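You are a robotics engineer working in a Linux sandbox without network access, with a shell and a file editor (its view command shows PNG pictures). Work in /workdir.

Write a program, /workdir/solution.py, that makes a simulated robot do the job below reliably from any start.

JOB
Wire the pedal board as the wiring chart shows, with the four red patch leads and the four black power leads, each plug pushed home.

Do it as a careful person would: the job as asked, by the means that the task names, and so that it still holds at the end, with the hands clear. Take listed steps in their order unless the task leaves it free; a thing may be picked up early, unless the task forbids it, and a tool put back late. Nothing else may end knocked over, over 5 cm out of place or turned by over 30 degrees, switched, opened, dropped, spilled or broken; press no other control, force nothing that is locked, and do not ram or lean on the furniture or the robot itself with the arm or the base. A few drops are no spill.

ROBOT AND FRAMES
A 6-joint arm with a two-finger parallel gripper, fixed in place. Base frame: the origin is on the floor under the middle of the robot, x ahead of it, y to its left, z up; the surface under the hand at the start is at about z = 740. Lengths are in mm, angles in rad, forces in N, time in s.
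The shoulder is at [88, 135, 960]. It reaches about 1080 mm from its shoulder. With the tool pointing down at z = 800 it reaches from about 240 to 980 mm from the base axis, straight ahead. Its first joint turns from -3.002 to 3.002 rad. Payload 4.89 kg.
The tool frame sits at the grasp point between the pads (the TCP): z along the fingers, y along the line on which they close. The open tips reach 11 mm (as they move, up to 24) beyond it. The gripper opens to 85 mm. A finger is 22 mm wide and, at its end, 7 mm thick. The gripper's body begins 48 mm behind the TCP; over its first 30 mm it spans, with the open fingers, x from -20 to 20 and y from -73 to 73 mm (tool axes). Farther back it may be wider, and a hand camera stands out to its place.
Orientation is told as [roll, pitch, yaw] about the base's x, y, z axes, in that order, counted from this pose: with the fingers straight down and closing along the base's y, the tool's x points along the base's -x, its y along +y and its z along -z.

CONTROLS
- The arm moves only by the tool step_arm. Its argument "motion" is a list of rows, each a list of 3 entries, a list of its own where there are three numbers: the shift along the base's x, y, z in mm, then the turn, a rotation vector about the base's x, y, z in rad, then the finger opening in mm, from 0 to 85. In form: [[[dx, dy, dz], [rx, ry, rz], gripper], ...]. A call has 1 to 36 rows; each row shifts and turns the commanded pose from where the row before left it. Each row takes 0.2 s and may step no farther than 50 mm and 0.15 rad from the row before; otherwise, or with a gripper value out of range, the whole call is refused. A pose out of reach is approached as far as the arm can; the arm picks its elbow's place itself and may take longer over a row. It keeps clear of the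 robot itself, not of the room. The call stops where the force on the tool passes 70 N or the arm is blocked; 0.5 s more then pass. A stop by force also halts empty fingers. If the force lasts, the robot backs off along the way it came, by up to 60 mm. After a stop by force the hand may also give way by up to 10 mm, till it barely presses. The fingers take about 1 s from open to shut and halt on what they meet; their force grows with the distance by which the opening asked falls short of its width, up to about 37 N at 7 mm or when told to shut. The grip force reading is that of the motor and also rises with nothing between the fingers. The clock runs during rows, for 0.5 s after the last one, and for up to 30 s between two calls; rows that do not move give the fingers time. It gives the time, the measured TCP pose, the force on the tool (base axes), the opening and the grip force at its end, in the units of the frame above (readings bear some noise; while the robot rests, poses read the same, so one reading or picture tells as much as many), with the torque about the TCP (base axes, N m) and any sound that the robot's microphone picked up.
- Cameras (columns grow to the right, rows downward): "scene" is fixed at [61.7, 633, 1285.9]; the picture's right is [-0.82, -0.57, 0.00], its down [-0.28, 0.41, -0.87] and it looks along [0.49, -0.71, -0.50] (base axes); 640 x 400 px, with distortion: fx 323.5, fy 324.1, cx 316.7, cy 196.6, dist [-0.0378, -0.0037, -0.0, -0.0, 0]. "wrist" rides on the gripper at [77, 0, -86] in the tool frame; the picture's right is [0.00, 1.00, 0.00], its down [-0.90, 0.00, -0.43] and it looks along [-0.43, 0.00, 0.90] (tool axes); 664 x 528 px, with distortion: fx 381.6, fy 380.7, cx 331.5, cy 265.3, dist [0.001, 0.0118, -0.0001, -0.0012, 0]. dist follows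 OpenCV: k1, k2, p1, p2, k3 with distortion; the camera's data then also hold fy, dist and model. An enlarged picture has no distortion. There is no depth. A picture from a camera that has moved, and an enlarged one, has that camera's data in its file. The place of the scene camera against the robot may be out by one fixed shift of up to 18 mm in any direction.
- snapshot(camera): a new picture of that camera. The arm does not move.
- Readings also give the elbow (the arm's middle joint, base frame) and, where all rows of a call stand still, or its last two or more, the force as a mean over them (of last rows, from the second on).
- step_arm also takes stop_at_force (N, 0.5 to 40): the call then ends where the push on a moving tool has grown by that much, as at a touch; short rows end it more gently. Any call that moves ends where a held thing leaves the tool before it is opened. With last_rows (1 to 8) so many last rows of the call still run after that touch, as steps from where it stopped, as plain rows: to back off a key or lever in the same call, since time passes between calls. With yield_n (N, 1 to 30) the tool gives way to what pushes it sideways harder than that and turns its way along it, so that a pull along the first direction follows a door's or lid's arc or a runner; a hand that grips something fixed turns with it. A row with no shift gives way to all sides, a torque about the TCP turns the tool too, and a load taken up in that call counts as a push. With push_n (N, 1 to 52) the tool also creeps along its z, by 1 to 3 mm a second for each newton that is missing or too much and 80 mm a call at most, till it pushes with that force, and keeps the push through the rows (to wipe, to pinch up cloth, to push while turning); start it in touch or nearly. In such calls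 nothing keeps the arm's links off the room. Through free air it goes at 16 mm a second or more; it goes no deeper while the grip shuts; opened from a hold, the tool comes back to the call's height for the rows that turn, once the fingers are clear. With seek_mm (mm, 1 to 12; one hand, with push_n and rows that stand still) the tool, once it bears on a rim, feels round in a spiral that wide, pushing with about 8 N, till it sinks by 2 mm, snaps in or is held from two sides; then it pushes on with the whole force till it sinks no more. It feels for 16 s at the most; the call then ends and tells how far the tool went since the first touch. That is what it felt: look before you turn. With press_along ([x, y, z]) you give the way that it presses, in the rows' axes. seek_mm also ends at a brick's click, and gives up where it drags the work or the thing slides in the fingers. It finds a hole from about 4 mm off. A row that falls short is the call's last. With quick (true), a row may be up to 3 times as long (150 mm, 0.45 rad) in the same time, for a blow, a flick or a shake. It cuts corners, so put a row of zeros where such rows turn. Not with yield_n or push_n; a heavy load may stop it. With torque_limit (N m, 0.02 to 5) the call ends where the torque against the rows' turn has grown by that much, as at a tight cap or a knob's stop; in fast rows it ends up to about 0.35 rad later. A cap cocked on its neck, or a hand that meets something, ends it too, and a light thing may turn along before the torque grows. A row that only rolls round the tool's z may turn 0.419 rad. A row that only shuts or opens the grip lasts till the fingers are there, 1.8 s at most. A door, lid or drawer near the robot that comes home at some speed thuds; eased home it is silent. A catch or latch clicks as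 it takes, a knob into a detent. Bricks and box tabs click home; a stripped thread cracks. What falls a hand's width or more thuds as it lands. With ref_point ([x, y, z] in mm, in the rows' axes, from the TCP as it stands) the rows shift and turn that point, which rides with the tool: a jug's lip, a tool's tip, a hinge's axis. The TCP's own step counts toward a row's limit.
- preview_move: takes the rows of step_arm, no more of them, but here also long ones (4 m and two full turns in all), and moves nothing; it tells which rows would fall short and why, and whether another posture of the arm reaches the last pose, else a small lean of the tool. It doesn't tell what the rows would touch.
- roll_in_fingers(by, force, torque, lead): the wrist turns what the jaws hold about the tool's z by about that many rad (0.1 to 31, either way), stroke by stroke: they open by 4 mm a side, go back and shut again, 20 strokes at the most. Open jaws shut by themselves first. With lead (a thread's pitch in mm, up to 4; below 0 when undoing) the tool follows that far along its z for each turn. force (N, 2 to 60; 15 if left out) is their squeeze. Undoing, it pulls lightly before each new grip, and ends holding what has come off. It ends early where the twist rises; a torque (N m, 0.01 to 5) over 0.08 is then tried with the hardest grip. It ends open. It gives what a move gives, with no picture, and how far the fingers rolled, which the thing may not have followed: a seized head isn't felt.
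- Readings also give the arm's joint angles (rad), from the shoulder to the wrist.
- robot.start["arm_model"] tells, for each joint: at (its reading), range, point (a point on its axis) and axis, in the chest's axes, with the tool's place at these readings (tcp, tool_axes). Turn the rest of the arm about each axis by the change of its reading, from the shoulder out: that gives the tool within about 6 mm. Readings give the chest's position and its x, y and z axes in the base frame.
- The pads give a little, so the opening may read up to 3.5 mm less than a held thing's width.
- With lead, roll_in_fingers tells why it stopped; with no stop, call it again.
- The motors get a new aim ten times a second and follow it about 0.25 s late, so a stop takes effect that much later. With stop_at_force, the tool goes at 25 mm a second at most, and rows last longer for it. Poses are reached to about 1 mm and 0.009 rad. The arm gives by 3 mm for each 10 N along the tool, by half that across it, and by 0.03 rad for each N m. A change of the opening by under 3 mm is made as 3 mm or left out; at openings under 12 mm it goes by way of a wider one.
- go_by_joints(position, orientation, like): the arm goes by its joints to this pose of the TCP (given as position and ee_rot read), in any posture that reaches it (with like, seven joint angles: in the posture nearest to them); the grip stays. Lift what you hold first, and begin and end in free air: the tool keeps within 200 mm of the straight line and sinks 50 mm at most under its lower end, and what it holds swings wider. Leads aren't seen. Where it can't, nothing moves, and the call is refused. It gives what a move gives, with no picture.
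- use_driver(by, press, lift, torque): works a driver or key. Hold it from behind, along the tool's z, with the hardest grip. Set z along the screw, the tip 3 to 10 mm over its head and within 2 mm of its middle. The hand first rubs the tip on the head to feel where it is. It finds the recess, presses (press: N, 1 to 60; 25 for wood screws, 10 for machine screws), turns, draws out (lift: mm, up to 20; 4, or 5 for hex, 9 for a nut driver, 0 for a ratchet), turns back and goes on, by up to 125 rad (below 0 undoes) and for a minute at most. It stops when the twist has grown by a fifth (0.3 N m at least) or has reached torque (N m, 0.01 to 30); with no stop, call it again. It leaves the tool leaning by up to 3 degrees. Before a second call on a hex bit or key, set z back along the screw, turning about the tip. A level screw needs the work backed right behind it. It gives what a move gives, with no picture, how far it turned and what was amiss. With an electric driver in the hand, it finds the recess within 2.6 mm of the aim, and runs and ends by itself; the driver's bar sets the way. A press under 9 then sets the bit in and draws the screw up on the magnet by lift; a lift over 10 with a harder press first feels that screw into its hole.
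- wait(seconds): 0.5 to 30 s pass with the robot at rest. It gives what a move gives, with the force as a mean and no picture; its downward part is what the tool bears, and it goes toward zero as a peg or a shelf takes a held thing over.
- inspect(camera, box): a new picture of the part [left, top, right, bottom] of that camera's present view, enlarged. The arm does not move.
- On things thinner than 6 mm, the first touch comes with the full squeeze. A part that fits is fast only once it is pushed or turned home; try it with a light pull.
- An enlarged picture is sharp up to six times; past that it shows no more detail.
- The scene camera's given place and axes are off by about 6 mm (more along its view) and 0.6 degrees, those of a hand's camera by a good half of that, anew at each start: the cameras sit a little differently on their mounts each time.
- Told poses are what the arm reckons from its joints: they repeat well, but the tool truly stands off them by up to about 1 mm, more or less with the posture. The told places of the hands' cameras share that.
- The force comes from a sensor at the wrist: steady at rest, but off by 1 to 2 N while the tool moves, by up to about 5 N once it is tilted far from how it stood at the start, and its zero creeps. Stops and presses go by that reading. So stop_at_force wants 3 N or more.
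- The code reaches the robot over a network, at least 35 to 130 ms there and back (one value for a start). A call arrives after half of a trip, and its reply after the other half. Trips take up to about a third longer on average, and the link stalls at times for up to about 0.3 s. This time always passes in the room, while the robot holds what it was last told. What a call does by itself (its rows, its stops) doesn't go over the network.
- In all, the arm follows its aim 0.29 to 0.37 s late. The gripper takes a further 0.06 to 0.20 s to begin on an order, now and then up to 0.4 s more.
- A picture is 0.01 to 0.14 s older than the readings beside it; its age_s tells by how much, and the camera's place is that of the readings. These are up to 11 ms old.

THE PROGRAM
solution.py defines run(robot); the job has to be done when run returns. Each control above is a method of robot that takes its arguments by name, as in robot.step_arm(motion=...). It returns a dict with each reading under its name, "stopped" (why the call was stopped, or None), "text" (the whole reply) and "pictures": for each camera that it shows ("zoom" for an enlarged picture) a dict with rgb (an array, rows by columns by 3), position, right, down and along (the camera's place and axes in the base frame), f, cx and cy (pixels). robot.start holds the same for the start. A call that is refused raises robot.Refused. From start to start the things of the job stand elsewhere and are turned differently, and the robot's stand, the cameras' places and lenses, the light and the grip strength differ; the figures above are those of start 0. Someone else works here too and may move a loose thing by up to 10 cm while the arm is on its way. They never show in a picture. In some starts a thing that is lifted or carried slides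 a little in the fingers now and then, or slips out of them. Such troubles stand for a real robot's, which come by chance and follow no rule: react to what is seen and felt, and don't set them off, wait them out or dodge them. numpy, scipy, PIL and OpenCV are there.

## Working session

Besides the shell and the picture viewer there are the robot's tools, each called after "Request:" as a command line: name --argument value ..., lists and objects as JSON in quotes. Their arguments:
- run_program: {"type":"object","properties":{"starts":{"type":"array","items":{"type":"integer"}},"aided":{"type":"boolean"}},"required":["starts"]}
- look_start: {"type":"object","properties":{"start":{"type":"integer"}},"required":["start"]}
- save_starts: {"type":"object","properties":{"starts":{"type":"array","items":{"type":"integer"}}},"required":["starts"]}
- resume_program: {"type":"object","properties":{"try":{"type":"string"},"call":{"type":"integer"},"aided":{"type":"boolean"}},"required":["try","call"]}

Start 0 reads:
time: 0.0
position: [614.4, 23.9, 1069.5]
ee_rot: [0.0, -0.001, 0.002]
ft_force: [0.0, 0.0, 0.0]
torque: [0.0, 0.0, 0.0]
width: 85.2
grip_force: 0.0
joint angles: [-0.202, 0.124, 0.0, 1.628, 1.754, 1.569, -0.202]
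elbow: [112.8, -3.9, 1382.1]
chest position: [-0.1, 0.1, 960.0]
chest axes: [[1.0, 0.0004, 0.0], [-0.0004, 1.0, 0.0], [0.0, 0.0, 1.0]]
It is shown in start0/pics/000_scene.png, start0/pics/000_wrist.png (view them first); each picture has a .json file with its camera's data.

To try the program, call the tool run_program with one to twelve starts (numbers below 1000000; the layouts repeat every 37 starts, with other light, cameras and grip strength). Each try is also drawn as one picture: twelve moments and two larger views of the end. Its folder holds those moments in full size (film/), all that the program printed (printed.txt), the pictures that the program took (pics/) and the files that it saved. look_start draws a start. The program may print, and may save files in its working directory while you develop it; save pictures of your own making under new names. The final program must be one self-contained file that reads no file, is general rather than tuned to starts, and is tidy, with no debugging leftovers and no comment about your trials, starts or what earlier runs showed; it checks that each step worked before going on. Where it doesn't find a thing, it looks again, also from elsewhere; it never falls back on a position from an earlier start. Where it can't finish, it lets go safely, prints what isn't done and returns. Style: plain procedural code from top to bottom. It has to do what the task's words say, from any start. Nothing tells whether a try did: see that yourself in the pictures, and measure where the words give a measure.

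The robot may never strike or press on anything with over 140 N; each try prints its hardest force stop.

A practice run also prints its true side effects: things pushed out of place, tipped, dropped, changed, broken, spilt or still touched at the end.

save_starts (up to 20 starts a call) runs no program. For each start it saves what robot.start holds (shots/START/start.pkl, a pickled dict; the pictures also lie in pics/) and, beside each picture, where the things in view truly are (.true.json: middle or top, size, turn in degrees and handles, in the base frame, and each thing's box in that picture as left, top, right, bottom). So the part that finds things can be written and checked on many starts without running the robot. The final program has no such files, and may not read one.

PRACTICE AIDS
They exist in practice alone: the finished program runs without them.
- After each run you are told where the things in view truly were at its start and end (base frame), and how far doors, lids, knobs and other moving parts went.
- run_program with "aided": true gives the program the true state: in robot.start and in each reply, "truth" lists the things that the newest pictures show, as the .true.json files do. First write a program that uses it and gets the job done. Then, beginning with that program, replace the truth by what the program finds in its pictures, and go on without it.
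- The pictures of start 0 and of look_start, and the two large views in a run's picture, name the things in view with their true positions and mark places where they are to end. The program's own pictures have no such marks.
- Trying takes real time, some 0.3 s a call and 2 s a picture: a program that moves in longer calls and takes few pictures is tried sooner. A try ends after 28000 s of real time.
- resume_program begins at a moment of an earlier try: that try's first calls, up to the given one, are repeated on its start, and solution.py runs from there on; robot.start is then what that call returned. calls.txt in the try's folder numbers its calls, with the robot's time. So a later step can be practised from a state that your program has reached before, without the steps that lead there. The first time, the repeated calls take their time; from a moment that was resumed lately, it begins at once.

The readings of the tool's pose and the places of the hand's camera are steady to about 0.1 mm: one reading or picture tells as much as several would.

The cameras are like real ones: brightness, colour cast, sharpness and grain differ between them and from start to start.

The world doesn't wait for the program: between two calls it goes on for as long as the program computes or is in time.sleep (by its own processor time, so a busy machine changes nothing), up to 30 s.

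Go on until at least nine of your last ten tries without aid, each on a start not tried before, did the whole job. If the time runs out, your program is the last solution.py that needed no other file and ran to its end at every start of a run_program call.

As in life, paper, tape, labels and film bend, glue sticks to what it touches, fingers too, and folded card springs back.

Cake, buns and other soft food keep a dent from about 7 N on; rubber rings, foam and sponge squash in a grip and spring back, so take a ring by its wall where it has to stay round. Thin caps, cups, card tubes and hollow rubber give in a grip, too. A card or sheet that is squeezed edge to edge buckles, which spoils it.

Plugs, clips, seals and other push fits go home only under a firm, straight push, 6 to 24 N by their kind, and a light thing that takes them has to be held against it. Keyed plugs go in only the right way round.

```bash
cd /workdir; ls -laR . | head -50; cat start0/pics/*.json
```

```text
.:
total 16
drwxr-xr-x  4 agent agent 4096 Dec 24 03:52 .
drwxr-xr-x 22 root  root  4096 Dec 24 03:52 ..
drwxr-xr-x  2 agent agent 4096 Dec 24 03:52 pics
drwxr-xr-x  3 agent agent 4096 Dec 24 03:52 start0

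./pics:
total 8
drwxr-xr-x 2 agent agent 4096 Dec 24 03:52 .
drwxr-xr-x 4 agent agent 4096 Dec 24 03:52 ..

./start0:
total 12
drwxr-xr-x 3 agent agent 4096 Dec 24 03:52 .
drwxr-xr-x 4 agent agent 4096 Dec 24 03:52 ..
drwxr-xr-x 2 agent agent 4096 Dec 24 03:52 pics

./start0/pics:
total 884
drwxr-xr-x 2 agent agent   4096 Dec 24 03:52 .
drwxr-xr-x 3 agent agent   4096 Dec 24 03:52 ..
-rw-r--r-- 1 agent agent    271 Jan  1  1970 000_scene.json
-rw-r--r-- 1 agent agent 393354 Jan  1  1970 000_scene.png
-rw-r--r-- 1 agent agent    271 Jan  1  1970 000_wrist.json
-rw-r--r-- 1 agent agent 490290 Jan  1  1970 000_wrist.png
{"position": [61.7, 633.0, 1285.9], "right": [-0.8234, -0.5675, 0.0], "down": [-0.2844, 0.4126, -0.8654], "along": [0.4911, -0.7125, -0.5012], "f": 323.5, "cx": 316.7, "cy": 196.6, "fy": 324.1, "dist": [-0.0378, -0.0037, -0.0, -0.0, 0], "model": "radial", "age_s": 0.024}{"position": [537.9, 24.1, 1155.6], "right": [-0.0019, 1.0, -0.0001], "down": [0.9021, 0.0017, 0.4315], "along": [0.4315, 0.0007, -0.9021], "f": 381.6, "cx": 331.5, "cy": 265.3, "fy": 380.7, "dist": [0.001, 0.0118, -0.0001, -0.0012, 0], "model": "radial", "age_s": 0.038}
```

View /workdir/start0/pics/000_scene.png

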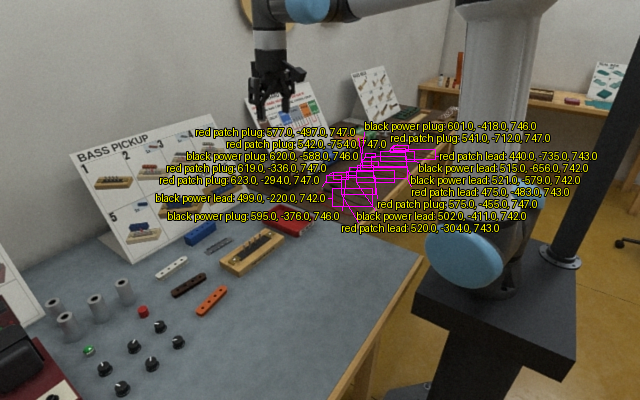

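View /workdir/start0/pics/000_wrist.png

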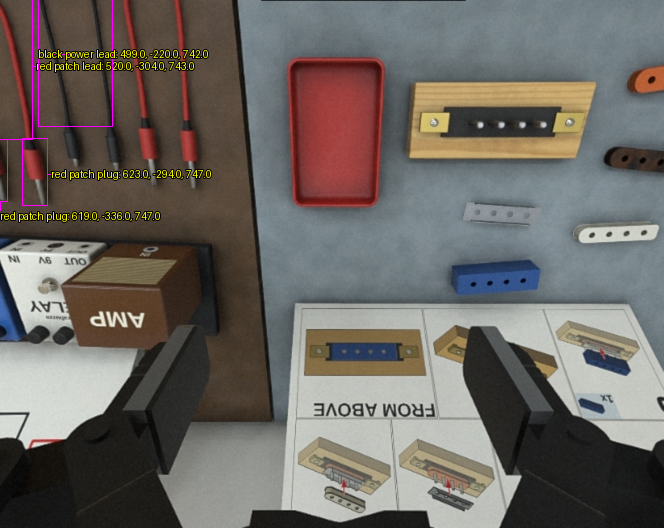

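Request:
save_starts --starts '[0,1,2,3,4,5,6,7,8,9,10,11,12,13,14,15,16,17,18,19]'

```text
shots/0: start.pkl, pics/000_scene.true.json, pics/000_wrist.true.json
shots/1: start.pkl, pics/000_scene.true.json, pics/000_wrist.true.json
shots/2: start.pkl, pics/000_scene.true.json, pics/000_wrist.true.json
shots/3: start.pkl, pics/000_scene.true.json, pics/000_wrist.true.json
shots/4: start.pkl, pics/000_scene.true.json, pics/000_wrist.true.json
shots/5: start.pkl, pics/000_scene.true.json, pics/000_wrist.true.json
shots/6: start.pkl, pics/000_scene.true.json, pics/000_wrist.true.json
shots/7: start.pkl, pics/000_scene.true.json, pics/000_wrist.true.json
shots/8: start.pkl, pics/000_scene.true.json, pics/000_wrist.true.json
shots/9: start.pkl, pics/000_scene.true.json, pics/000_wrist.true.json
shots/10: start.pkl, pics/000_scene.true.json, pics/000_wrist.true.json
shots/11: start.pkl, pics/000_scene.true.json, pics/000_wrist.true.json
shots/12: start.pkl, pics/000_scene.true.json, pics/000_wrist.true.json
shots/13: start.pkl, pics/000_scene.true.json, pics/000_wrist.true.json
shots/14: start.pkl, pics/000_scene.true.json, pics/000_wrist.true.json
shots/15: start.pkl, pics/000_scene.true.json, pics/000_wrist.true.json
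shots/16: start.pkl, pics/000_scene.true.json, pics/000_wrist.true.json
shots/17: start.pkl, pics/000_scene.true.json, pics/000_wrist.true.json
shots/18: start.pkl, pics/000_scene.true.json, pics/000_wrist.true.json
shots/19: start.pkl, pics/000_scene.true.json, pics/000_wrist.true.json
```

Request:
look_start --start 1

```text
time: 0.0
position: [558.6, -142.0, 1063.2]
ee_rot: [0.0, 0.0, 0.002]
ft_force: [0.0, 0.0, 0.0]
torque: [0.0, 0.0, 0.0]
width: 85.0
grip_force: 0.1
joint angles: [-0.539, 0.04, 0.0, 1.735, 1.773, 1.571, -0.541]
elbow: [78.1, -3.0, 1384.9]
chest position: [0.1, 0.1, 960.1]
chest axes: [[1.0, 0.0004, 0.0], [-0.0004, 1.0, 0.0], [0.0, 0.0, 1.0]]
pictures: runs/002_start1/pics/000_scene.png, runs/002_start1/pics/000_wrist.png
```

```bash
cd /workdir; cat shots/0/pics/*.true.json; ls shots/0/pics; python -c "
import pickle
d=pickle.load(open('shots/0/start.pkl','rb'))
for k,v in d.items():
    if k!='pictures': print(k,v)
for k,v in d['pictures'].items(): print(k,{a:b for a,b in v.items() if a!='rgb'})
"; nproc; free -g; python -V; pip list 2>/dev/null
```

```text
{"time_s": 0.0, "things": [{"name": "red patch lead", "centre": [440.0, -735.0, 743.0], "corners": [[384.0, -722.0, 742.0], [384.0, -750.0, 742.0], [509.0, -754.0, 747.0], [508.0, -712.0, 747.0]], "top_z": 747.0, "box": [405, 149, 435, 159]}, {"name": "red patch plug", "centre": [542.0, -754.0, 747.0], "size": [14.0, 14.0, 70.0], "yaw": -89.0, "tilt": 90, "foot_top_z": [740.0, 754.0], "box": [393, 145, 408, 150]}, {"name": "red patch plug", "centre": [541.0, -712.0, 747.0], "size": [14.0, 14.0, 70.0], "yaw": -89.0, "tilt": 90, "foot_top_z": [740.0, 754.0], "box": [390, 148, 405, 152]}, {"name": "black power lead", "centre": [515.0, -656.0, 742.0], "corners": [[454.0, -642.0, 742.0], [455.0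, -674.0, 742.0], [592.0, -674.0, 746.0], [590.0, -632.0, 746.0]], "top_z": 746.0, "box": [380, 151, 414, 161]}, {"name": "black power lead", "centre": [521.0, -579.0, 742.0], "corners": [[459.0, -570.0, 742.0], [463.0, -602.0, 742.0], [599.0, -590.0, 746.0], [594.0, -549.0, 746.0]], "top_z": 746.0, "box": [371, 156, 406, 167]}, {"name": "black power plug", "centre": [620.0, -588.0, 746.0], "size": [12.0, 12.0, 46.0], "yaw": -83.0, "tilt": 90, "foot_top_z": [740.0, 752.0], "box": [365, 153, 375, 157]}, {"name": "red patch lead", "centre": [475.0, -483.0, 743.0], "corners": [[418.0, -473.0, 743.0], [420.0, -500.0, 743.0], [544.0, -499.0, 747.0], [542.0, -458.0, 747.0]], "top_z": 747.0, "box": [373, 166, 407, 178]}, {"name": "red patch plug", "centre": [577.0, -497.0, 747.0], "size": [14.0, 14.0, 70.0], "yaw": -86.0, "tilt": 90, "foot_top_z": [740.0, 754.0], "box": [362, 161, 378, 167]}, {"name": "red patch plug", "centre": [575.0, -455.0, 747.0], "size": [14.0, 14.0, 70.0], "yaw": -86.0, "tilt": 90, "foot_top_z": [740.0, 754.0], "box": [357, 165, 373, 171]}, {"name": "black power lead", "centre": [502.0, -411.0, 742.0], "corners": [[440.0, -404.0, 742.0], [445.0, -436.0, 742.0], [580.0, -421.0, 746.0], [574.0, -379.0, 746.0]], "top_z": 746.0, "box": [356, 170, 394, 182]}, {"name": "black power plug", "centre": [601.0, -418.0, 746.0], "size": [12.0, 12.0, 46.0], "yaw": -82.0, "tilt": 90, "foot_top_z": [740.0, 752.0], "box": [349, 167, 360, 171]}, {"name": "black power plug", "centre": [595.0, -376.0, 746.0], "size": [12.0, 12.0, 46.0], "yaw": -82.0, "tilt": 90, "foot_top_z": [740.0, 752.0], "box": [346, 171, 356, 175]}, {"name": "red patch lead", "centre": [520.0, -304.0, 743.0], "corners": [[463.0, -312.0, 743.0], [586.0, -333.0, 747.0], [591.0, -291.0, 747.0], [466.0, -285.0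, 743.0]], "top_z": 747.0, "box": [341, 177, 375, 194]}, {"name": "red patch plug", "centre": [619.0, -336.0, 747.0], "size": [14.0, 14.0, 70.0], "yaw": -96.0, "tilt": 90, "foot_top_z": [740.0, 754.0], "box": [333, 172, 348, 179]}, {"name": "red patch plug", "centre": [623.0, -294.0, 747.0], "size": [14.0, 14.0, 70.0], "yaw": -96.0, "tilt": 90, "foot_top_z": [740.0, 754.0], "box": [326, 175, 341, 182]}, {"name": "black power lead", "centre": [499.0, -220.0, 742.0], "corners": [[438.0, -232.0, 742.0], [573.0, -247.0, 746.0], [577.0, -205.0, 746.0], [441.0, -199.0, 742.0]], "top_z": 746.0, "box": [332, 188, 372, 206]}]}{"time_s": 0.0, "things": [{"name": "red patch lead", "centre": [440.0, -735.0, 743.0], "corners": [[384.0, -722.0, 742.0], [384.0, -750.0, 742.0], [509.0, -754.0, 747.0], [508.0, -712.0, 747.0]], "top_z": 747.0}, {"name": "red patch plug", "centre": [542.0, -754.0, 747.0], "size": [14.0, 14.0, 70.0], "yaw": -89.0, "tilt": 90, "foot_top_z": [740.0, 754.0]}, {"name": "red patch plug", "centre": [541.0, -712.0, 747.0], "size": [14.0, 14.0, 70.0], "yaw": -89.0, "tilt": 90, "foot_top_z": [740.0, 754.0]}, {"name": "black power lead", "centre": [515.0, -656.0, 742.0], "corners": [[454.0, -642.0, 742.0], [455.0, -674.0, 742.0], [592.0, -674.0, 746.0], [590.0, -632.0, 746.0]], "top_z": 746.0}, {"name": "black power lead", "centre": [521.0, -579.0, 742.0], "corners": [[459.0, -570.0, 742.0], [463.0, -602.0, 742.0], [599.0, -590.0, 746.0], [594.0, -549.0, 746.0]], "top_z": 746.0}, {"name": "black power plug", "centre": [620.0, -588.0, 746.0], "size": [12.0, 12.0, 46.0], "yaw": -83.0, "tilt": 90, "foot_top_z": [740.0, 752.0]}, {"name": "red patch lead", "centre": [475.0, -483.0, 743.0], "corners": [[418.0, -473.0, 743.0], [420.0, -500.0, 743.0], [544.0, -499.0, 747.0],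 [542.0, -458.0, 747.0]], "top_z": 747.0}, {"name": "red patch plug", "centre": [577.0, -497.0, 747.0], "size": [14.0, 14.0, 70.0], "yaw": -86.0, "tilt": 90, "foot_top_z": [740.0, 754.0]}, {"name": "red patch plug", "centre": [575.0, -455.0, 747.0], "size": [14.0, 14.0, 70.0], "yaw": -86.0, "tilt": 90, "foot_top_z": [740.0, 754.0]}, {"name": "black power lead", "centre": [502.0, -411.0, 742.0], "corners": [[440.0, -404.0, 742.0], [445.0, -436.0, 742.0], [580.0, -421.0, 746.0], [574.0, -379.0, 746.0]], "top_z": 746.0}, {"name": "black power plug", "centre": [601.0, -418.0, 746.0], "size": [12.0, 12.0, 46.0], "yaw": -82.0, "tilt": 90, "foot_top_z": [740.0, 752.0]}, {"name": "black power plug", "centre": [595.0, -376.0, 746.0], "size": [12.0, 12.0, 46.0], "yaw": -82.0, "tilt": 90, "foot_top_z": [740.0, 752.0]}, {"name": "red patch lead", "centre": [520.0, -304.0, 743.0], "corners": [[463.0, -312.0, 743.0], [586.0, -333.0, 747.0], [591.0, -291.0, 747.0], [466.0, -285.0, 743.0]], "top_z": 747.0, "box": [-12, -5, 32, 139]}, {"name": "red patch plug", "centre": [619.0, -336.0, 747.0], "size": [14.0, 14.0, 70.0], "yaw": -96.0, "tilt": 90, "foot_top_z": [740.0, 754.0], "box": [-9, 139, 7, 201]}, {"name": "red patch plug", "centre": [623.0, -294.0, 747.0], "size": [14.0, 14.0, 70.0], "yaw": -96.0, "tilt": 90, "foot_top_z": [740.0, 754.0], "box": [22, 138, 47, 205]}, {"name": "black power lead", "centre": [499.0, -220.0, 742.0], "corners": [[438.0, -232.0, 742.0], [573.0, -247.0, 746.0], [577.0, -205.0, 746.0], [441.0, -199.0, 742.0]], "top_z": 746.0, "box": [38, -3, 112, 126]}]}000_scene.json
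000_scene.png
000_scene.true.json
000_wrist.json
000_wrist.png
000_wrist.true.json
stopped None
text time: 0.0
position: [614.4, 23.9, 1069.5]
ee_rot: [0.0, -0.001, 0.002]
ft_force: [0.0, 0.0, 0.0]
torque: [0.0, 0.0, 0.0]
width: 85.2
grip_force: 0.0
joint angles: [-0.202, 0.124, 0.0, 1.628, 1.754, 1.569, -0.202]
elbow: [112.8, -3.9, 1382.1]
chest position: [-0.1, 0.1, 960.0]
chest axes: [[1.0, 0.0004, 0.0], [-0.0004, 1.0, 0.0], [0.0, 0.0, 1.0]]
time 0.0
position [614.4, 23.9, 1069.5]
ee_rot [0.0, -0.001, 0.002]
ft_force [0.0, 0.0, 0.0]
torque [0.0, 0.0, 0.0]
width 85.2
grip_force 0.0
joint angles [-0.202, 0.124, 0.0, 1.628, 1.754, 1.569, -0.202]
elbow [112.8, -3.9, 1382.1]
chest position [-0.1, 0.1, 960.0]
chest axes [[1.0, 0.0004, 0.0], [-0.0004, 1.0, 0.0], [0.0, 0.0, 1.0]]
arm_model {'at': [-0.20176, 0.12322, 0.0, 1.62822, 1.75353, 1.56957, -0.20298], 'range': [[-2.96706, 2.96706], [-1.65806, 1.95477], [0.0, 0.0], [0.03491, 2.86234], [-1.15192, 4.76475], [-2.96706, 2.96706], [-3.05433, 3.05433]], 'point': [[60.0, 0.0, 0.0], [87.6, 135.2, 0.0], [87.6, 135.2, 0.0], [112.5, -3.6, 421.8], [490.4, -80.9, 351.4], [515.8, 43.6, 351.4], [614.0, 23.6, 251.6]], 'axis': [[0.0, 0.0, 1.0], [0.2003, 0.9797, 0.0], [0.0, 0.0, 0.0], [0.2003, 0.9797, 0.0], [-0.2003, -0.9797, 0.0], [-0.9797, 0.2003, -0.0022], [0.0024, 0.0007, -1.0]], 'slides': [False, False, False, False, False, False, False], 'tcp': [614.4, 23.7, 109.6], 'tool_axes': [[-1.0, -0.0013, -0.0024], [-0.0013, 1.0, 0.0007], [0.0024, 0.0007, -1.0]]}
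scene {'position': array([  61.7,  633. , 1285.9]), 'right': array([-0.8234, -0.5675,  0.    ]), 'down': array([-0.2844,  0.4126, -0.8654]), 'along': array([ 0.4911, -0.7125, -0.5012]), 'f': 323.5, 'cx': 316.7, 'cy': 196.6, 'fy': 324.1, 'dist': array([-0.0378, -0.0037, -0.    , -0.    ,  0.    ]), 'model': 'radial', 'age_s': 0.024}
wrist {'position': array([ 537.9,   24.1, 1155.6]), 'right': array([-1.9e-03,  1.0e+00, -1.0e-04]), 'down': array([0.9021, 0.0017, 0.4315]), 'along': array([ 4.315e-01,  7.000e-04, -9.021e-01]), 'f': 381.6, 'cx': 331.5, 'cy': 265.3, 'fy': 380.7, 'dist': array([ 0.001 ,  0.0118, -0.0001, -0.0012,  0.    ]), 'model': 'radial', 'age_s': 0.038}
2
               total        used        free      shared  buff/cache   available
Mem:               3           0           3           0           0           3
Swap:              0           0           0
Python 3.13.15
```

View /workdir/runs/002_start1/pics/000_scene.png

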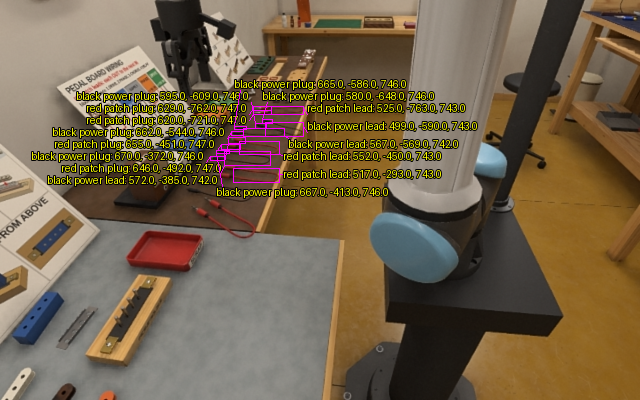

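View /workdir/runs/002_start1/pics/000_wrist.png

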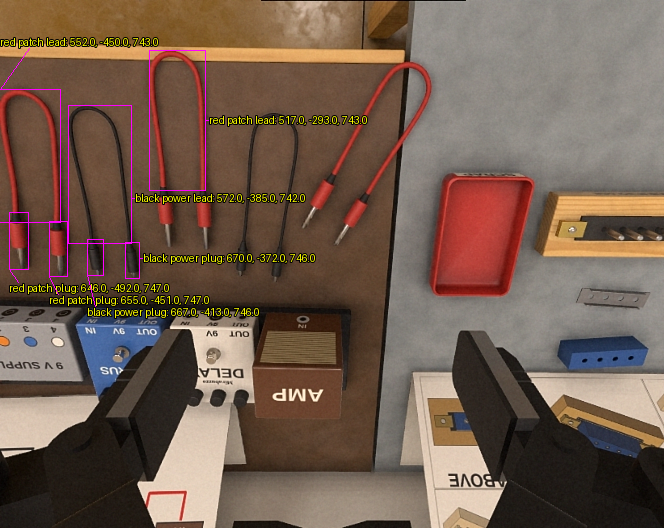

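```bash
cd /workdir; python - <<'E'
import pickle,json,numpy as np
for s in range(20):
    d=pickle.load(open(f'shots/{s}/start.pkl','rb'))
    t=json.load(open(f'shots/{s}/pics/000_scene.true.json'))['things']
    c=np.array([x['centre'] for x in t])
    print(s,d['position'],d['ee_rot'],d['chest position'],d['pictures']['scene']['position'],len(t),c.min(0),c.max(0),set(x['name'] for x in t)-{'red patch lead','red patch plug','black power lead','black power plug'},[x['yaw'] for x in t if 'yaw' in x])
from PIL import Image
for cam,(w,h) in (('scene',(640,400)),('wrist',(664,528))):
  for part in range(2):
    im=Image.new('RGB',(w*3,h*3))
    for i in range(9):
        s=2+i+9*part
        d=pickle.load(open(f'shots/{s}/start.pkl','rb'))
        im.paste(Image.fromarray(d['pictures'][cam]['rgb']),(w*(i%3),h*(i//3)))
    im.save(f'pics/m_{cam}{part}.png')
E
python -c "import cv2,scipy,numpy;print(cv2.__version__,scipy.__version__,numpy.__version__)"; python -c "import torch"; python -c "import matplotlib"; python -c "import mujoco"; which gcc g++; fc-list | head
```

```text
0 [614.4, 23.9, 1069.5] [0.0, -0.001, 0.002] [-0.1, 0.1, 960.0] [  61.7  633.  1285.9] 16 [ 440. -754.  742.] [ 623. -220.  747.] set() [-89.0, -89.0, -83.0, -86.0, -86.0, -82.0, -82.0, -96.0, -96.0]
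1 [558.6, -142.0, 1063.2] [0.0, 0.0, 0.002] [0.1, 0.1, 960.1] [ 222.5  481.3 1282. ] 16 [ 499. -763.  742.] [ 670. -293.  747.] set() [-78.0, -78.0, -114.0, -112.0, -87.0, -87.0, -102.0, -102.0, -95.0, -95.0]
2 [584.4, -135.7, 1096.9] [0.0, -0.002, 0.0] [-0.0, -0.2, 960.1] [  69.2  642.3 1444.8] 16 [ 522. -732.  742.] [ 691. -319.  747.] set() [-86.0, -86.0, -93.0, -93.0, -85.0, -85.0, -102.0, -102.0, -90.0, -90.0]
3 [559.8, -181.6, 1022.6] [-0.002, 0.0, 0.002] [0.0, 0.1, 960.0] [ 217.6  627.2 1291. ] 16 [ 455. -781.  742.] [ 620. -315.  747.] set() [-59.0, -59.0, -90.0, -88.0, -89.0, -96.0, -96.0, -89.0, -89.0, -91.0]
4 [432.0, -445.1, 1069.1] [-0.002, 0.002, 0.006] [0.1, -0.1, 959.8] [  65.5 -508.1 1280.4] 16 [ 423. -790.  742.] [ 661. -309.  747.] set() [-63.0, -63.0, -92.0, -92.0, -79.0, -79.0, -89.0, -89.0, -102.0, -102.0]
5 [272.3, -532.7, 1096.0] [0.0, 0.0, 0.002] [-0.0, 0.1, 960.0] [ 409.9  480.6 1286.9] 16 [ 440. -695.  742.] [ 616. -246.  747.] set() [-81.0, -81.0, -95.0, -95.0, -89.0, -89.0, -94.0, -94.0, -83.0, -83.0]
6 [142.4, -575.0, 1082.7] [0.0, 0.002, 0.0] [-0.0, 0.0, 960.0] [ 400.9  629.8 1283.9] 16 [ 468. -774.  742.] [ 609. -302.  747.] set() [-121.0, -121.0, -94.0, -88.0, -76.0, -76.0, -97.0, -97.0, -88.0, -88.0]
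7 [555.1, -14.7, 1034.3] [0.0, 0.002, -0.002] [0.1, 0.0, 959.9] [  69.9  489.7 1288.4] 16 [ 448. -737.  742.] [ 625. -306.  747.] set() [-101.0, -101.0, -98.0, -98.0, -79.0, -79.0, -75.0, -75.0, -78.0, -78.0]
8 [426.0, -180.9, 1018.3] [0.0, 0.0, 0.0] [-0.2, -0.1, 960.0] [ 407.1 -494.2 1434.6] 16 [ 481. -811.  742.] [ 637. -312.  747.] set() [-60.0, -60.0, -84.0, -84.0, -102.0, -99.0, -91.0, -89.0, -90.0, -90.0]
9 [585.2, 18.8, 1045.2] [-0.002, -0.002, 0.0] [-0.1, 0.1, 960.0] [  65.4  486.5 1284.3] 16 [ 510. -760.  742.] [ 661. -296.  747.] set() [-77.0, -78.0, -86.0, -86.0, -84.0, -84.0, -93.0, -93.0, -85.0, -85.0]
10 [507.9, -250.7, 1030.8] [0.002, 0.0, 0.0] [-0.0, -0.2, 959.8] [  65.4 -509.  1440.9] 16 [ 479. -744.  742.] [ 625. -317.  747.] set() [-130.0, -130.0, -110.0, -110.0, -97.0, -93.0, -93.0, -93.0, -99.0, -99.0]
11 [99.1, -594.8, 1038.9] [0.0, 0.0, 0.0] [-0.0, 0.2, 960.0] [ 227.5 -492.7 1435.2] 16 [ 511. -769.  742.] [ 674. -314.  747.] set() [-103.0, -103.0, -82.0, -82.0, -98.0, -98.0, -91.0, -91.0, -79.0, -79.0]
12 [215.0, -485.5, 1102.7] [0.0, 0.0, 0.0] [-0.0, 0.0, 959.9] [ 393.9 -644.1 1434.3] 16 [ 509. -741.  742.] [ 664. -270.  747.] set() [-99.0, -99.0, -90.0, -90.0, -87.0, -87.0, -96.0, -97.0, -89.0, -89.0]
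13 [220.4, -391.3, 1050.8] [0.0, 0.0, -0.002] [0.0, -0.1, 959.9] [ 397.8 -644.6 1433.4] 16 [ 449. -829.  742.] [ 644. -360.  747.] set() [-59.0, -59.0, -92.0, -92.0, -100.0, -100.0, -79.0, -79.0, -90.0, -90.0]
14 [462.6, -150.5, 1110.7] [0.0, 0.002, 0.0] [-0.0, 0.2, 960.1] [ 234.3 -491.4 1279.6] 16 [ 502. -743.  742.] [ 679. -288.  747.] set() [-69.0, -70.0, -110.0, -110.0, -104.0, -104.0, -77.0, -77.0, -90.0, -90.0]
15 [483.9, -27.4, 1032.5] [-0.002, 0.0, 0.002] [0.0, 0.2, 960.0] [  56.7  481.7 1282.8] 16 [ 486. -824.  742.] [ 619. -349.  747.] set() [-77.0, -77.0, -75.0, -75.0, -91.0, -91.0, -93.0, -93.0, -100.0, -100.0]
16 [151.3, -469.3, 1015.5] [0.0, 0.0, 0.0] [0.1, 0.0, 960.0] [ 399.7 -498.8 1432.8] 16 [ 462. -754.  742.] [ 609. -313.  747.] set() [-110.0, -110.0, -86.0, -86.0, -87.0, -87.0, -81.0, -81.0, -88.0, -88.0]
17 [550.7, -191.5, 1081.0] [0.0, 0.0, 0.002] [0.1, 0.0, 960.0] [ 409.8 -643.1 1435.9] 16 [ 431. -740.  742.] [ 641. -287.  747.] set() [-83.0, -83.0, -110.0, -110.0, -101.0, -96.0, -94.0, -94.0, -93.0, -92.0]
18 [339.2, -345.1, 1033.1] [-0.002, 0.0, 0.002] [0.0, 0.1, 960.1] [ 231.   632.  1285.5] 16 [ 429. -690.  742.] [ 614. -237.  747.] set() [-92.0, -92.0, -123.0, -98.0, -97.0, -97.0, -89.0, -89.0, -100.0, -100.0]
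19 [617.7, 23.7, 1019.8] [-0.002, 0.0, 0.002] [0.1, 0.1, 959.8] [  67.7 -493.9 1281.8] 16 [ 496. -739.  742.] [ 687. -322.  748.] set() [-83.0, -83.0, -53.0, -53.0, -77.0, -77.0, -93.0, -93.0, -90.0, -90.0]
4.12.0 1.16.1 2.3.5Traceback (most recent call last):
  File "<string>", line 1, in <module>
    import torch
ModuleNotFoundError: No module named 'torch'
Traceback (most recent call last):
  File "<string>", line 1, in <module>
    import matplotlib
ModuleNotFoundError: No module named 'matplotlib'
which: no gcc in (/usr/local/sbin:/usr/local/bin:/usr/sbin:/usr/bin:/sbin:/bin)
which: no g++ in (/usr/local/sbin:/usr/local/bin:/usr/sbin:/usr/bin:/sbin:/bin)
bash: fc-list: command not found
```

View /workdir/pics/m_scene0.png

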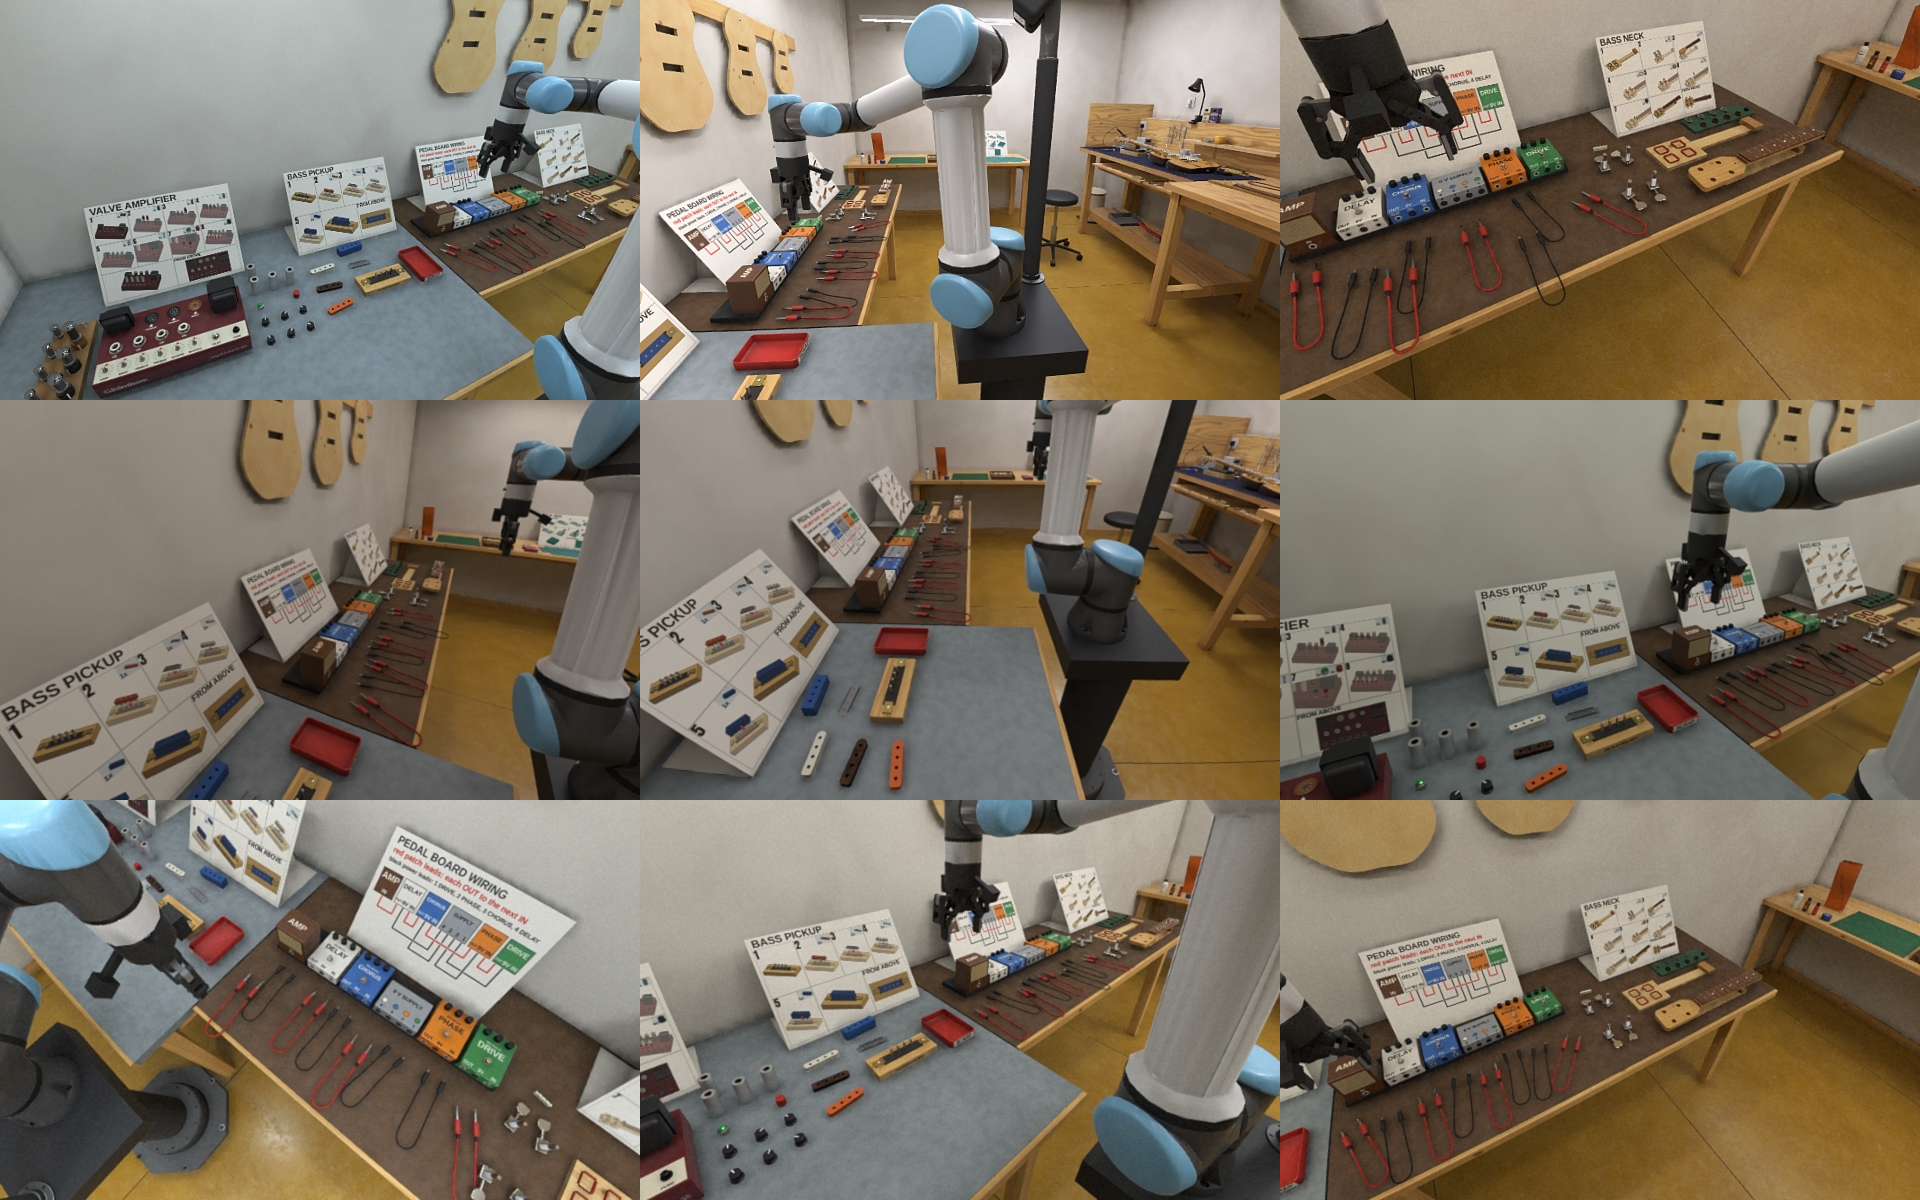

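View /workdir/pics/m_wrist0.png

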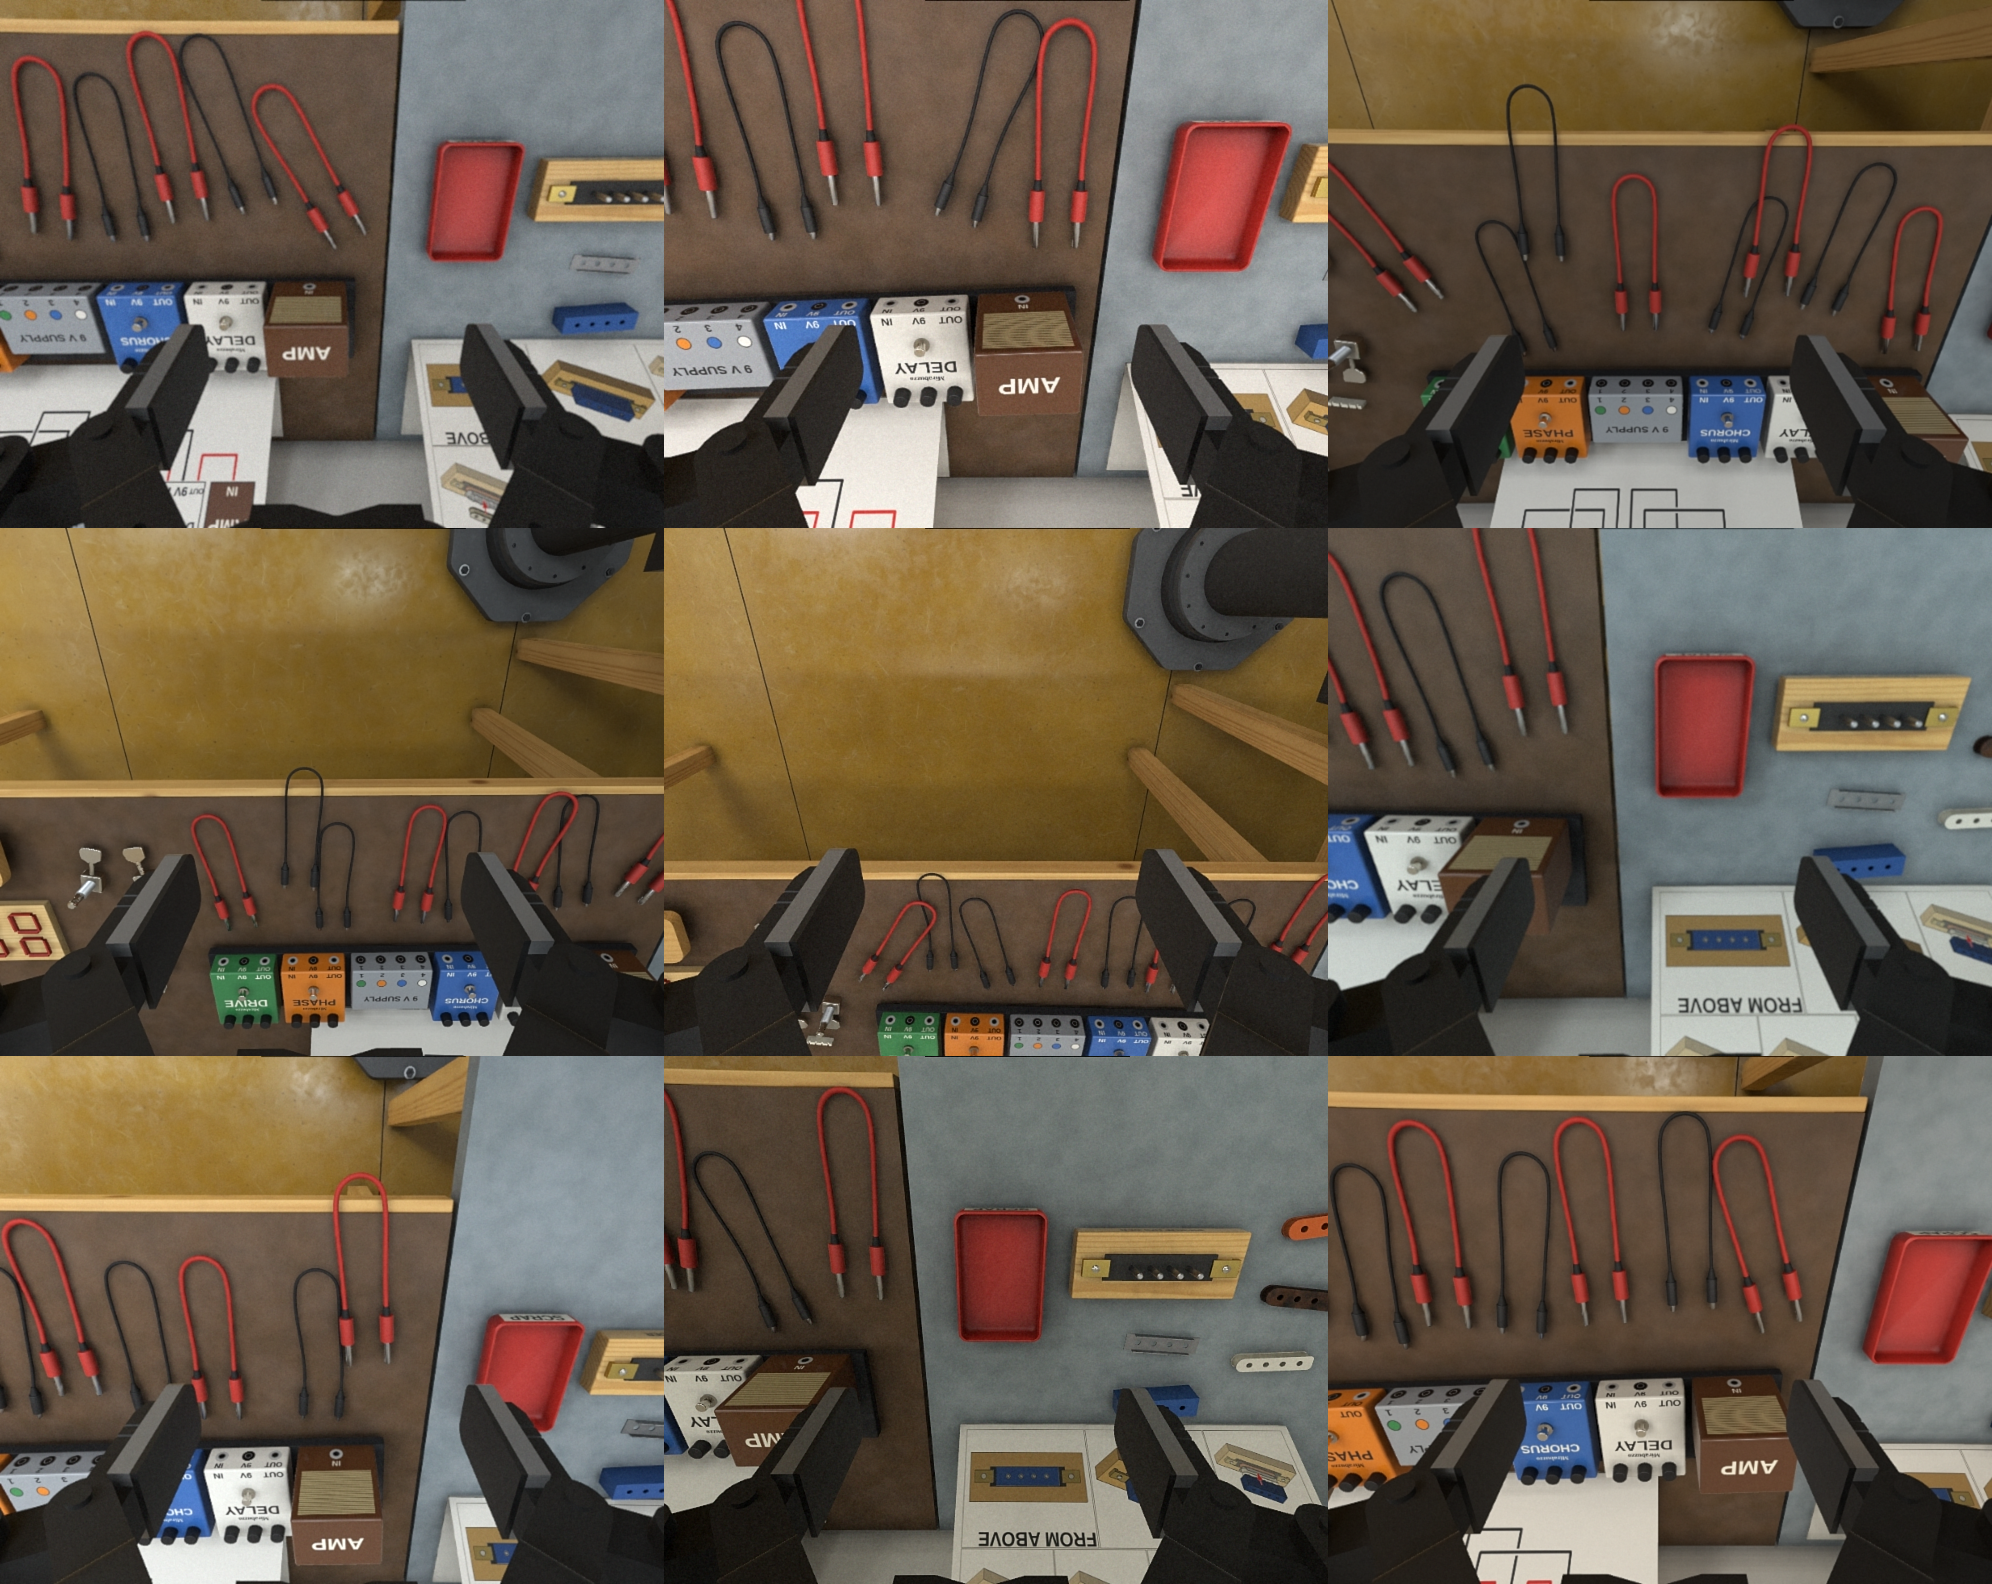

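```bash
cd /workdir; cat > solution.py <<'E'
import numpy as np, pickle, json
from scipy.spatial.transform import Rotation as Rot
R0=np.diag([-1.,1,-1])
def rot_of(r): return Rot.from_euler('xyz',r['ee_rot']).as_matrix()
def run(robot):
    print(dir(robot))
    st={'p':np.array(robot.start['position']),'R':rot_of(robot.start)}
    def go(p,rpy,g=85):
        R=Rot.from_euler('xyz',rpy).as_matrix()
        d=np.array(p)-st['p']; w=Rot.from_matrix(R@st['R'].T).as_rotvec()
        n=int(max(np.linalg.norm(d)/45,np.linalg.norm(w)/.14))+1
        r=robot.step_arm(motion=[[list(d/n),list(w/n),g]]*n)
        st['p']=np.array(p,float);st['R']=R
        print(r['text'],list(r['pictures']), [k for k in r])
        if 'truth' in r: print(json.dumps(r['truth']))
        return r
    go([500,-450,1100],[0,0,0])
    robot.snapshot(camera='wrist')
    go([640,-450,950],[0,-0.7,0])
    robot.snapshot(camera='wrist')
    robot.inspect(camera='wrist',box=[150,100,510,390])
    for y in (-250,-350,-450,-550,-650):
        go([680,y,810],[0,-0.4,0])
        r=robot.inspect(camera='wrist',box=[166,100,498,364])
        print(r['text'],{k:(v.shape if k=='rgb' else v) for k,v in r['pictures']['zoom'].items()})
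    go([623,-294,800],[0,0,0])
    r=robot.inspect(camera='wrist',box=[166,180,498,444])
    go([595,-376,800],[0,0,0],30)
    r=robot.inspect(camera='wrist',box=[166,180,498,444])
E
```

```text
(no output)
```

Request:
run_program --starts '[0]' --aided true

```text
start 0: the program ran to its end; ended at 17 s after 19 calls; force stops 0; side effects: none; picture: runs/003_start0/film.png
truly, at the start (base frame, mm): red patch lead middle [440.0, -735.0, 743.0]; red patch plug middle [542.0, -754.0, 747.0], turned -89.0 degrees; red patch plug middle [541.0, -712.0, 747.0], turned -89.0 degrees; black power lead middle [515.0, -656.0, 742.0]; black power lead middle [521.0, -579.0, 742.0]; black power plug middle [620.0, -588.0, 746.0], turned -83.0 degrees; red patch lead middle [475.0, -483.0, 743.0]; red patch plug middle [577.0, -497.0, 747.0], turned -86.0 degrees; red patch plug middle [575.0, -455.0, 747.0], turned -86.0 degrees; black power lead middle [502.0, -411.0, 742.0]; black power plug middle [601.0, -418.0, 746.0], turned -82.0 degrees; black power plug middle [595.0, -376.0, 746.0], turned -82.0 degrees; red patch lead middle [520.0, -304.0, 743.0]; red patch plug middle [619.0, -336.0, 747.0], turned -96.0 degrees; red patch plug middle [623.0, -294.0, 747.0], turned -96.0 degrees; black power lead middle [499.0, -220.0, 742.0]
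truly, at the end (base frame, mm): red patch plug middle [542.0, -754.0, 747.0], turned -89.0 degrees; red patch plug middle [541.0, -712.0, 747.0], turned -89.0 degrees; black power lead middle [515.0, -656.0, 742.0]; black power lead middle [521.0, -579.0, 742.0]; black power plug middle [620.0, -588.0, 746.0], turned -83.0 degrees; red patch lead middle [475.0, -483.0, 743.0]; red patch plug middle [577.0, -497.0, 747.0], turned -86.0 degrees; red patch plug middle [575.0, -455.0, 747.0], turned -86.0 degrees; black power lead middle [502.0, -411.0, 742.0]; black power plug middle [601.0, -418.0, 746.0], turned -82.0 degrees; black power plug middle [595.0, -376.0, 746.0], turned -82.0 degrees; red patch lead middle [520.0, -304.0, 743.0]; red patch plug middle [619.0, -336.0, 747.0], turned -96.0 degrees; red patch plug middle [623.0, -294.0, 747.0], turned -96.0 degrees; black power lead middle [499.0, -220.0, 742.0]; black power plug middle [594.0, -249.0, 746.0], turned -95.0 degrees
747.0], [508.0, -712.0, 747.0]], "top_z": 747.0}, {"name": "red patch plug", "centre": [542.0, -754.0, 747.0], "size": [14.0, 14.0, 70.0], "yaw": -89.0, "tilt": 90, "foot_top_z": [740.0, 754.0]}, {"name": "red patch plug", "centre": [541.0, -712.0, 747.0], "size": [14.0, 14.0, 70.0], "yaw": -89.0, "tilt": 90, "foot_top_z": [740.0, 754.0]}, {"name": "black power lead", "centre": [515.0, -656.0, 742.0], "corners": [[454.0, -642.0, 742.0], [455.0, -674.0, 742.0], [592.0, -674.0, 746.0], [590.0, -632.0, 746.0]], "top_z": 746.0}, {"name": "black power lead", "centre": [521.0, -579.0, 742.0], "corners": [[459.0, -570.0, 742.0], [463.0, -602.0, 742.0], [599.0, -590.0, 746.0], [594.0, -549.0, 746.0]], "top_z": 746.0}, {"name": "black power plug", "centre": [620.0, -588.0, 746.0], "size": [12.0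, 12.0, 46.0], "yaw": -83.0, "tilt": 90, "foot_top_z": [740.0, 752.0]}, {"name": "red patch lead", "centre": [475.0, -483.0, 743.0], "corners": [[418.0, -473.0, 743.0], [420.0, -500.0, 743.0], [544.0, -499.0, 747.0], [542.0, -458.0, 747.0]], "top_z": 747.0}, {"name": "red patch plug", "centre": [577.0, -497.0, 747.0], "size": [14.0, 14.0, 70.0], "yaw": -86.0, "tilt": 90, "foot_top_z": [740.0, 754.0]}, {"name": "red patch plug", "centre": [575.0, -455.0, 747.0], "size": [14.0, 14.0, 70.0], "yaw": -86.0, "tilt": 90, "foot_top_z": [740.0, 754.0]}, {"name": "black power lead", "centre": [502.0, -411.0, 742.0], "corners": [[440.0, -404.0, 742.0], [445.0, -436.0, 742.0], [580.0, -421.0, 746.0], [574.0, -379.0, 746.0]], "top_z": 746.0}, {"name": "black power plug", "centre": [601.0, -418.0, 746.0], "size": [12.0, 12.0, 46.0], "yaw": -82.0, "tilt": 90, "foot_top_z": [740.0, 752.0]}, {"name": "black power plug", "centre": [595.0, -376.0, 746.0], "size": [12.0, 12.0, 46.0], "yaw": -82.0, "tilt": 90, "foot_top_z": [740.0, 752.0]}, {"name": "red patch lead", "centre": [520.0, -304.0, 743.0], "corners": [[463.0, -312.0, 743.0], [586.0, -333.0, 747.0], [591.0, -291.0, 747.0], [466.0, -285.0, 743.0]], "top_z": 747.0}, {"name": "red patch plug", "centre": [619.0, -336.0, 747.0], "size": [14.0, 14.0, 70.0], "yaw": -96.0, "tilt": 90, "foot_top_z": [740.0, 754.0]}, {"name": "red patch plug", "centre": [623.0, -294.0, 747.0], "size": [14.0, 14.0, 70.0], "yaw": -96.0, "tilt": 90, "foot_top_z": [740.0, 754.0]}, {"name": "black power lead", "centre": [499.0, -220.0, 742.0], "corners": [[438.0, -232.0, 742.0], [573.0, -247.0, 746.0], [577.0, -205.0, 746.0], [441.0, -199.0, 742.0]], "top_z": 746.0}]
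```

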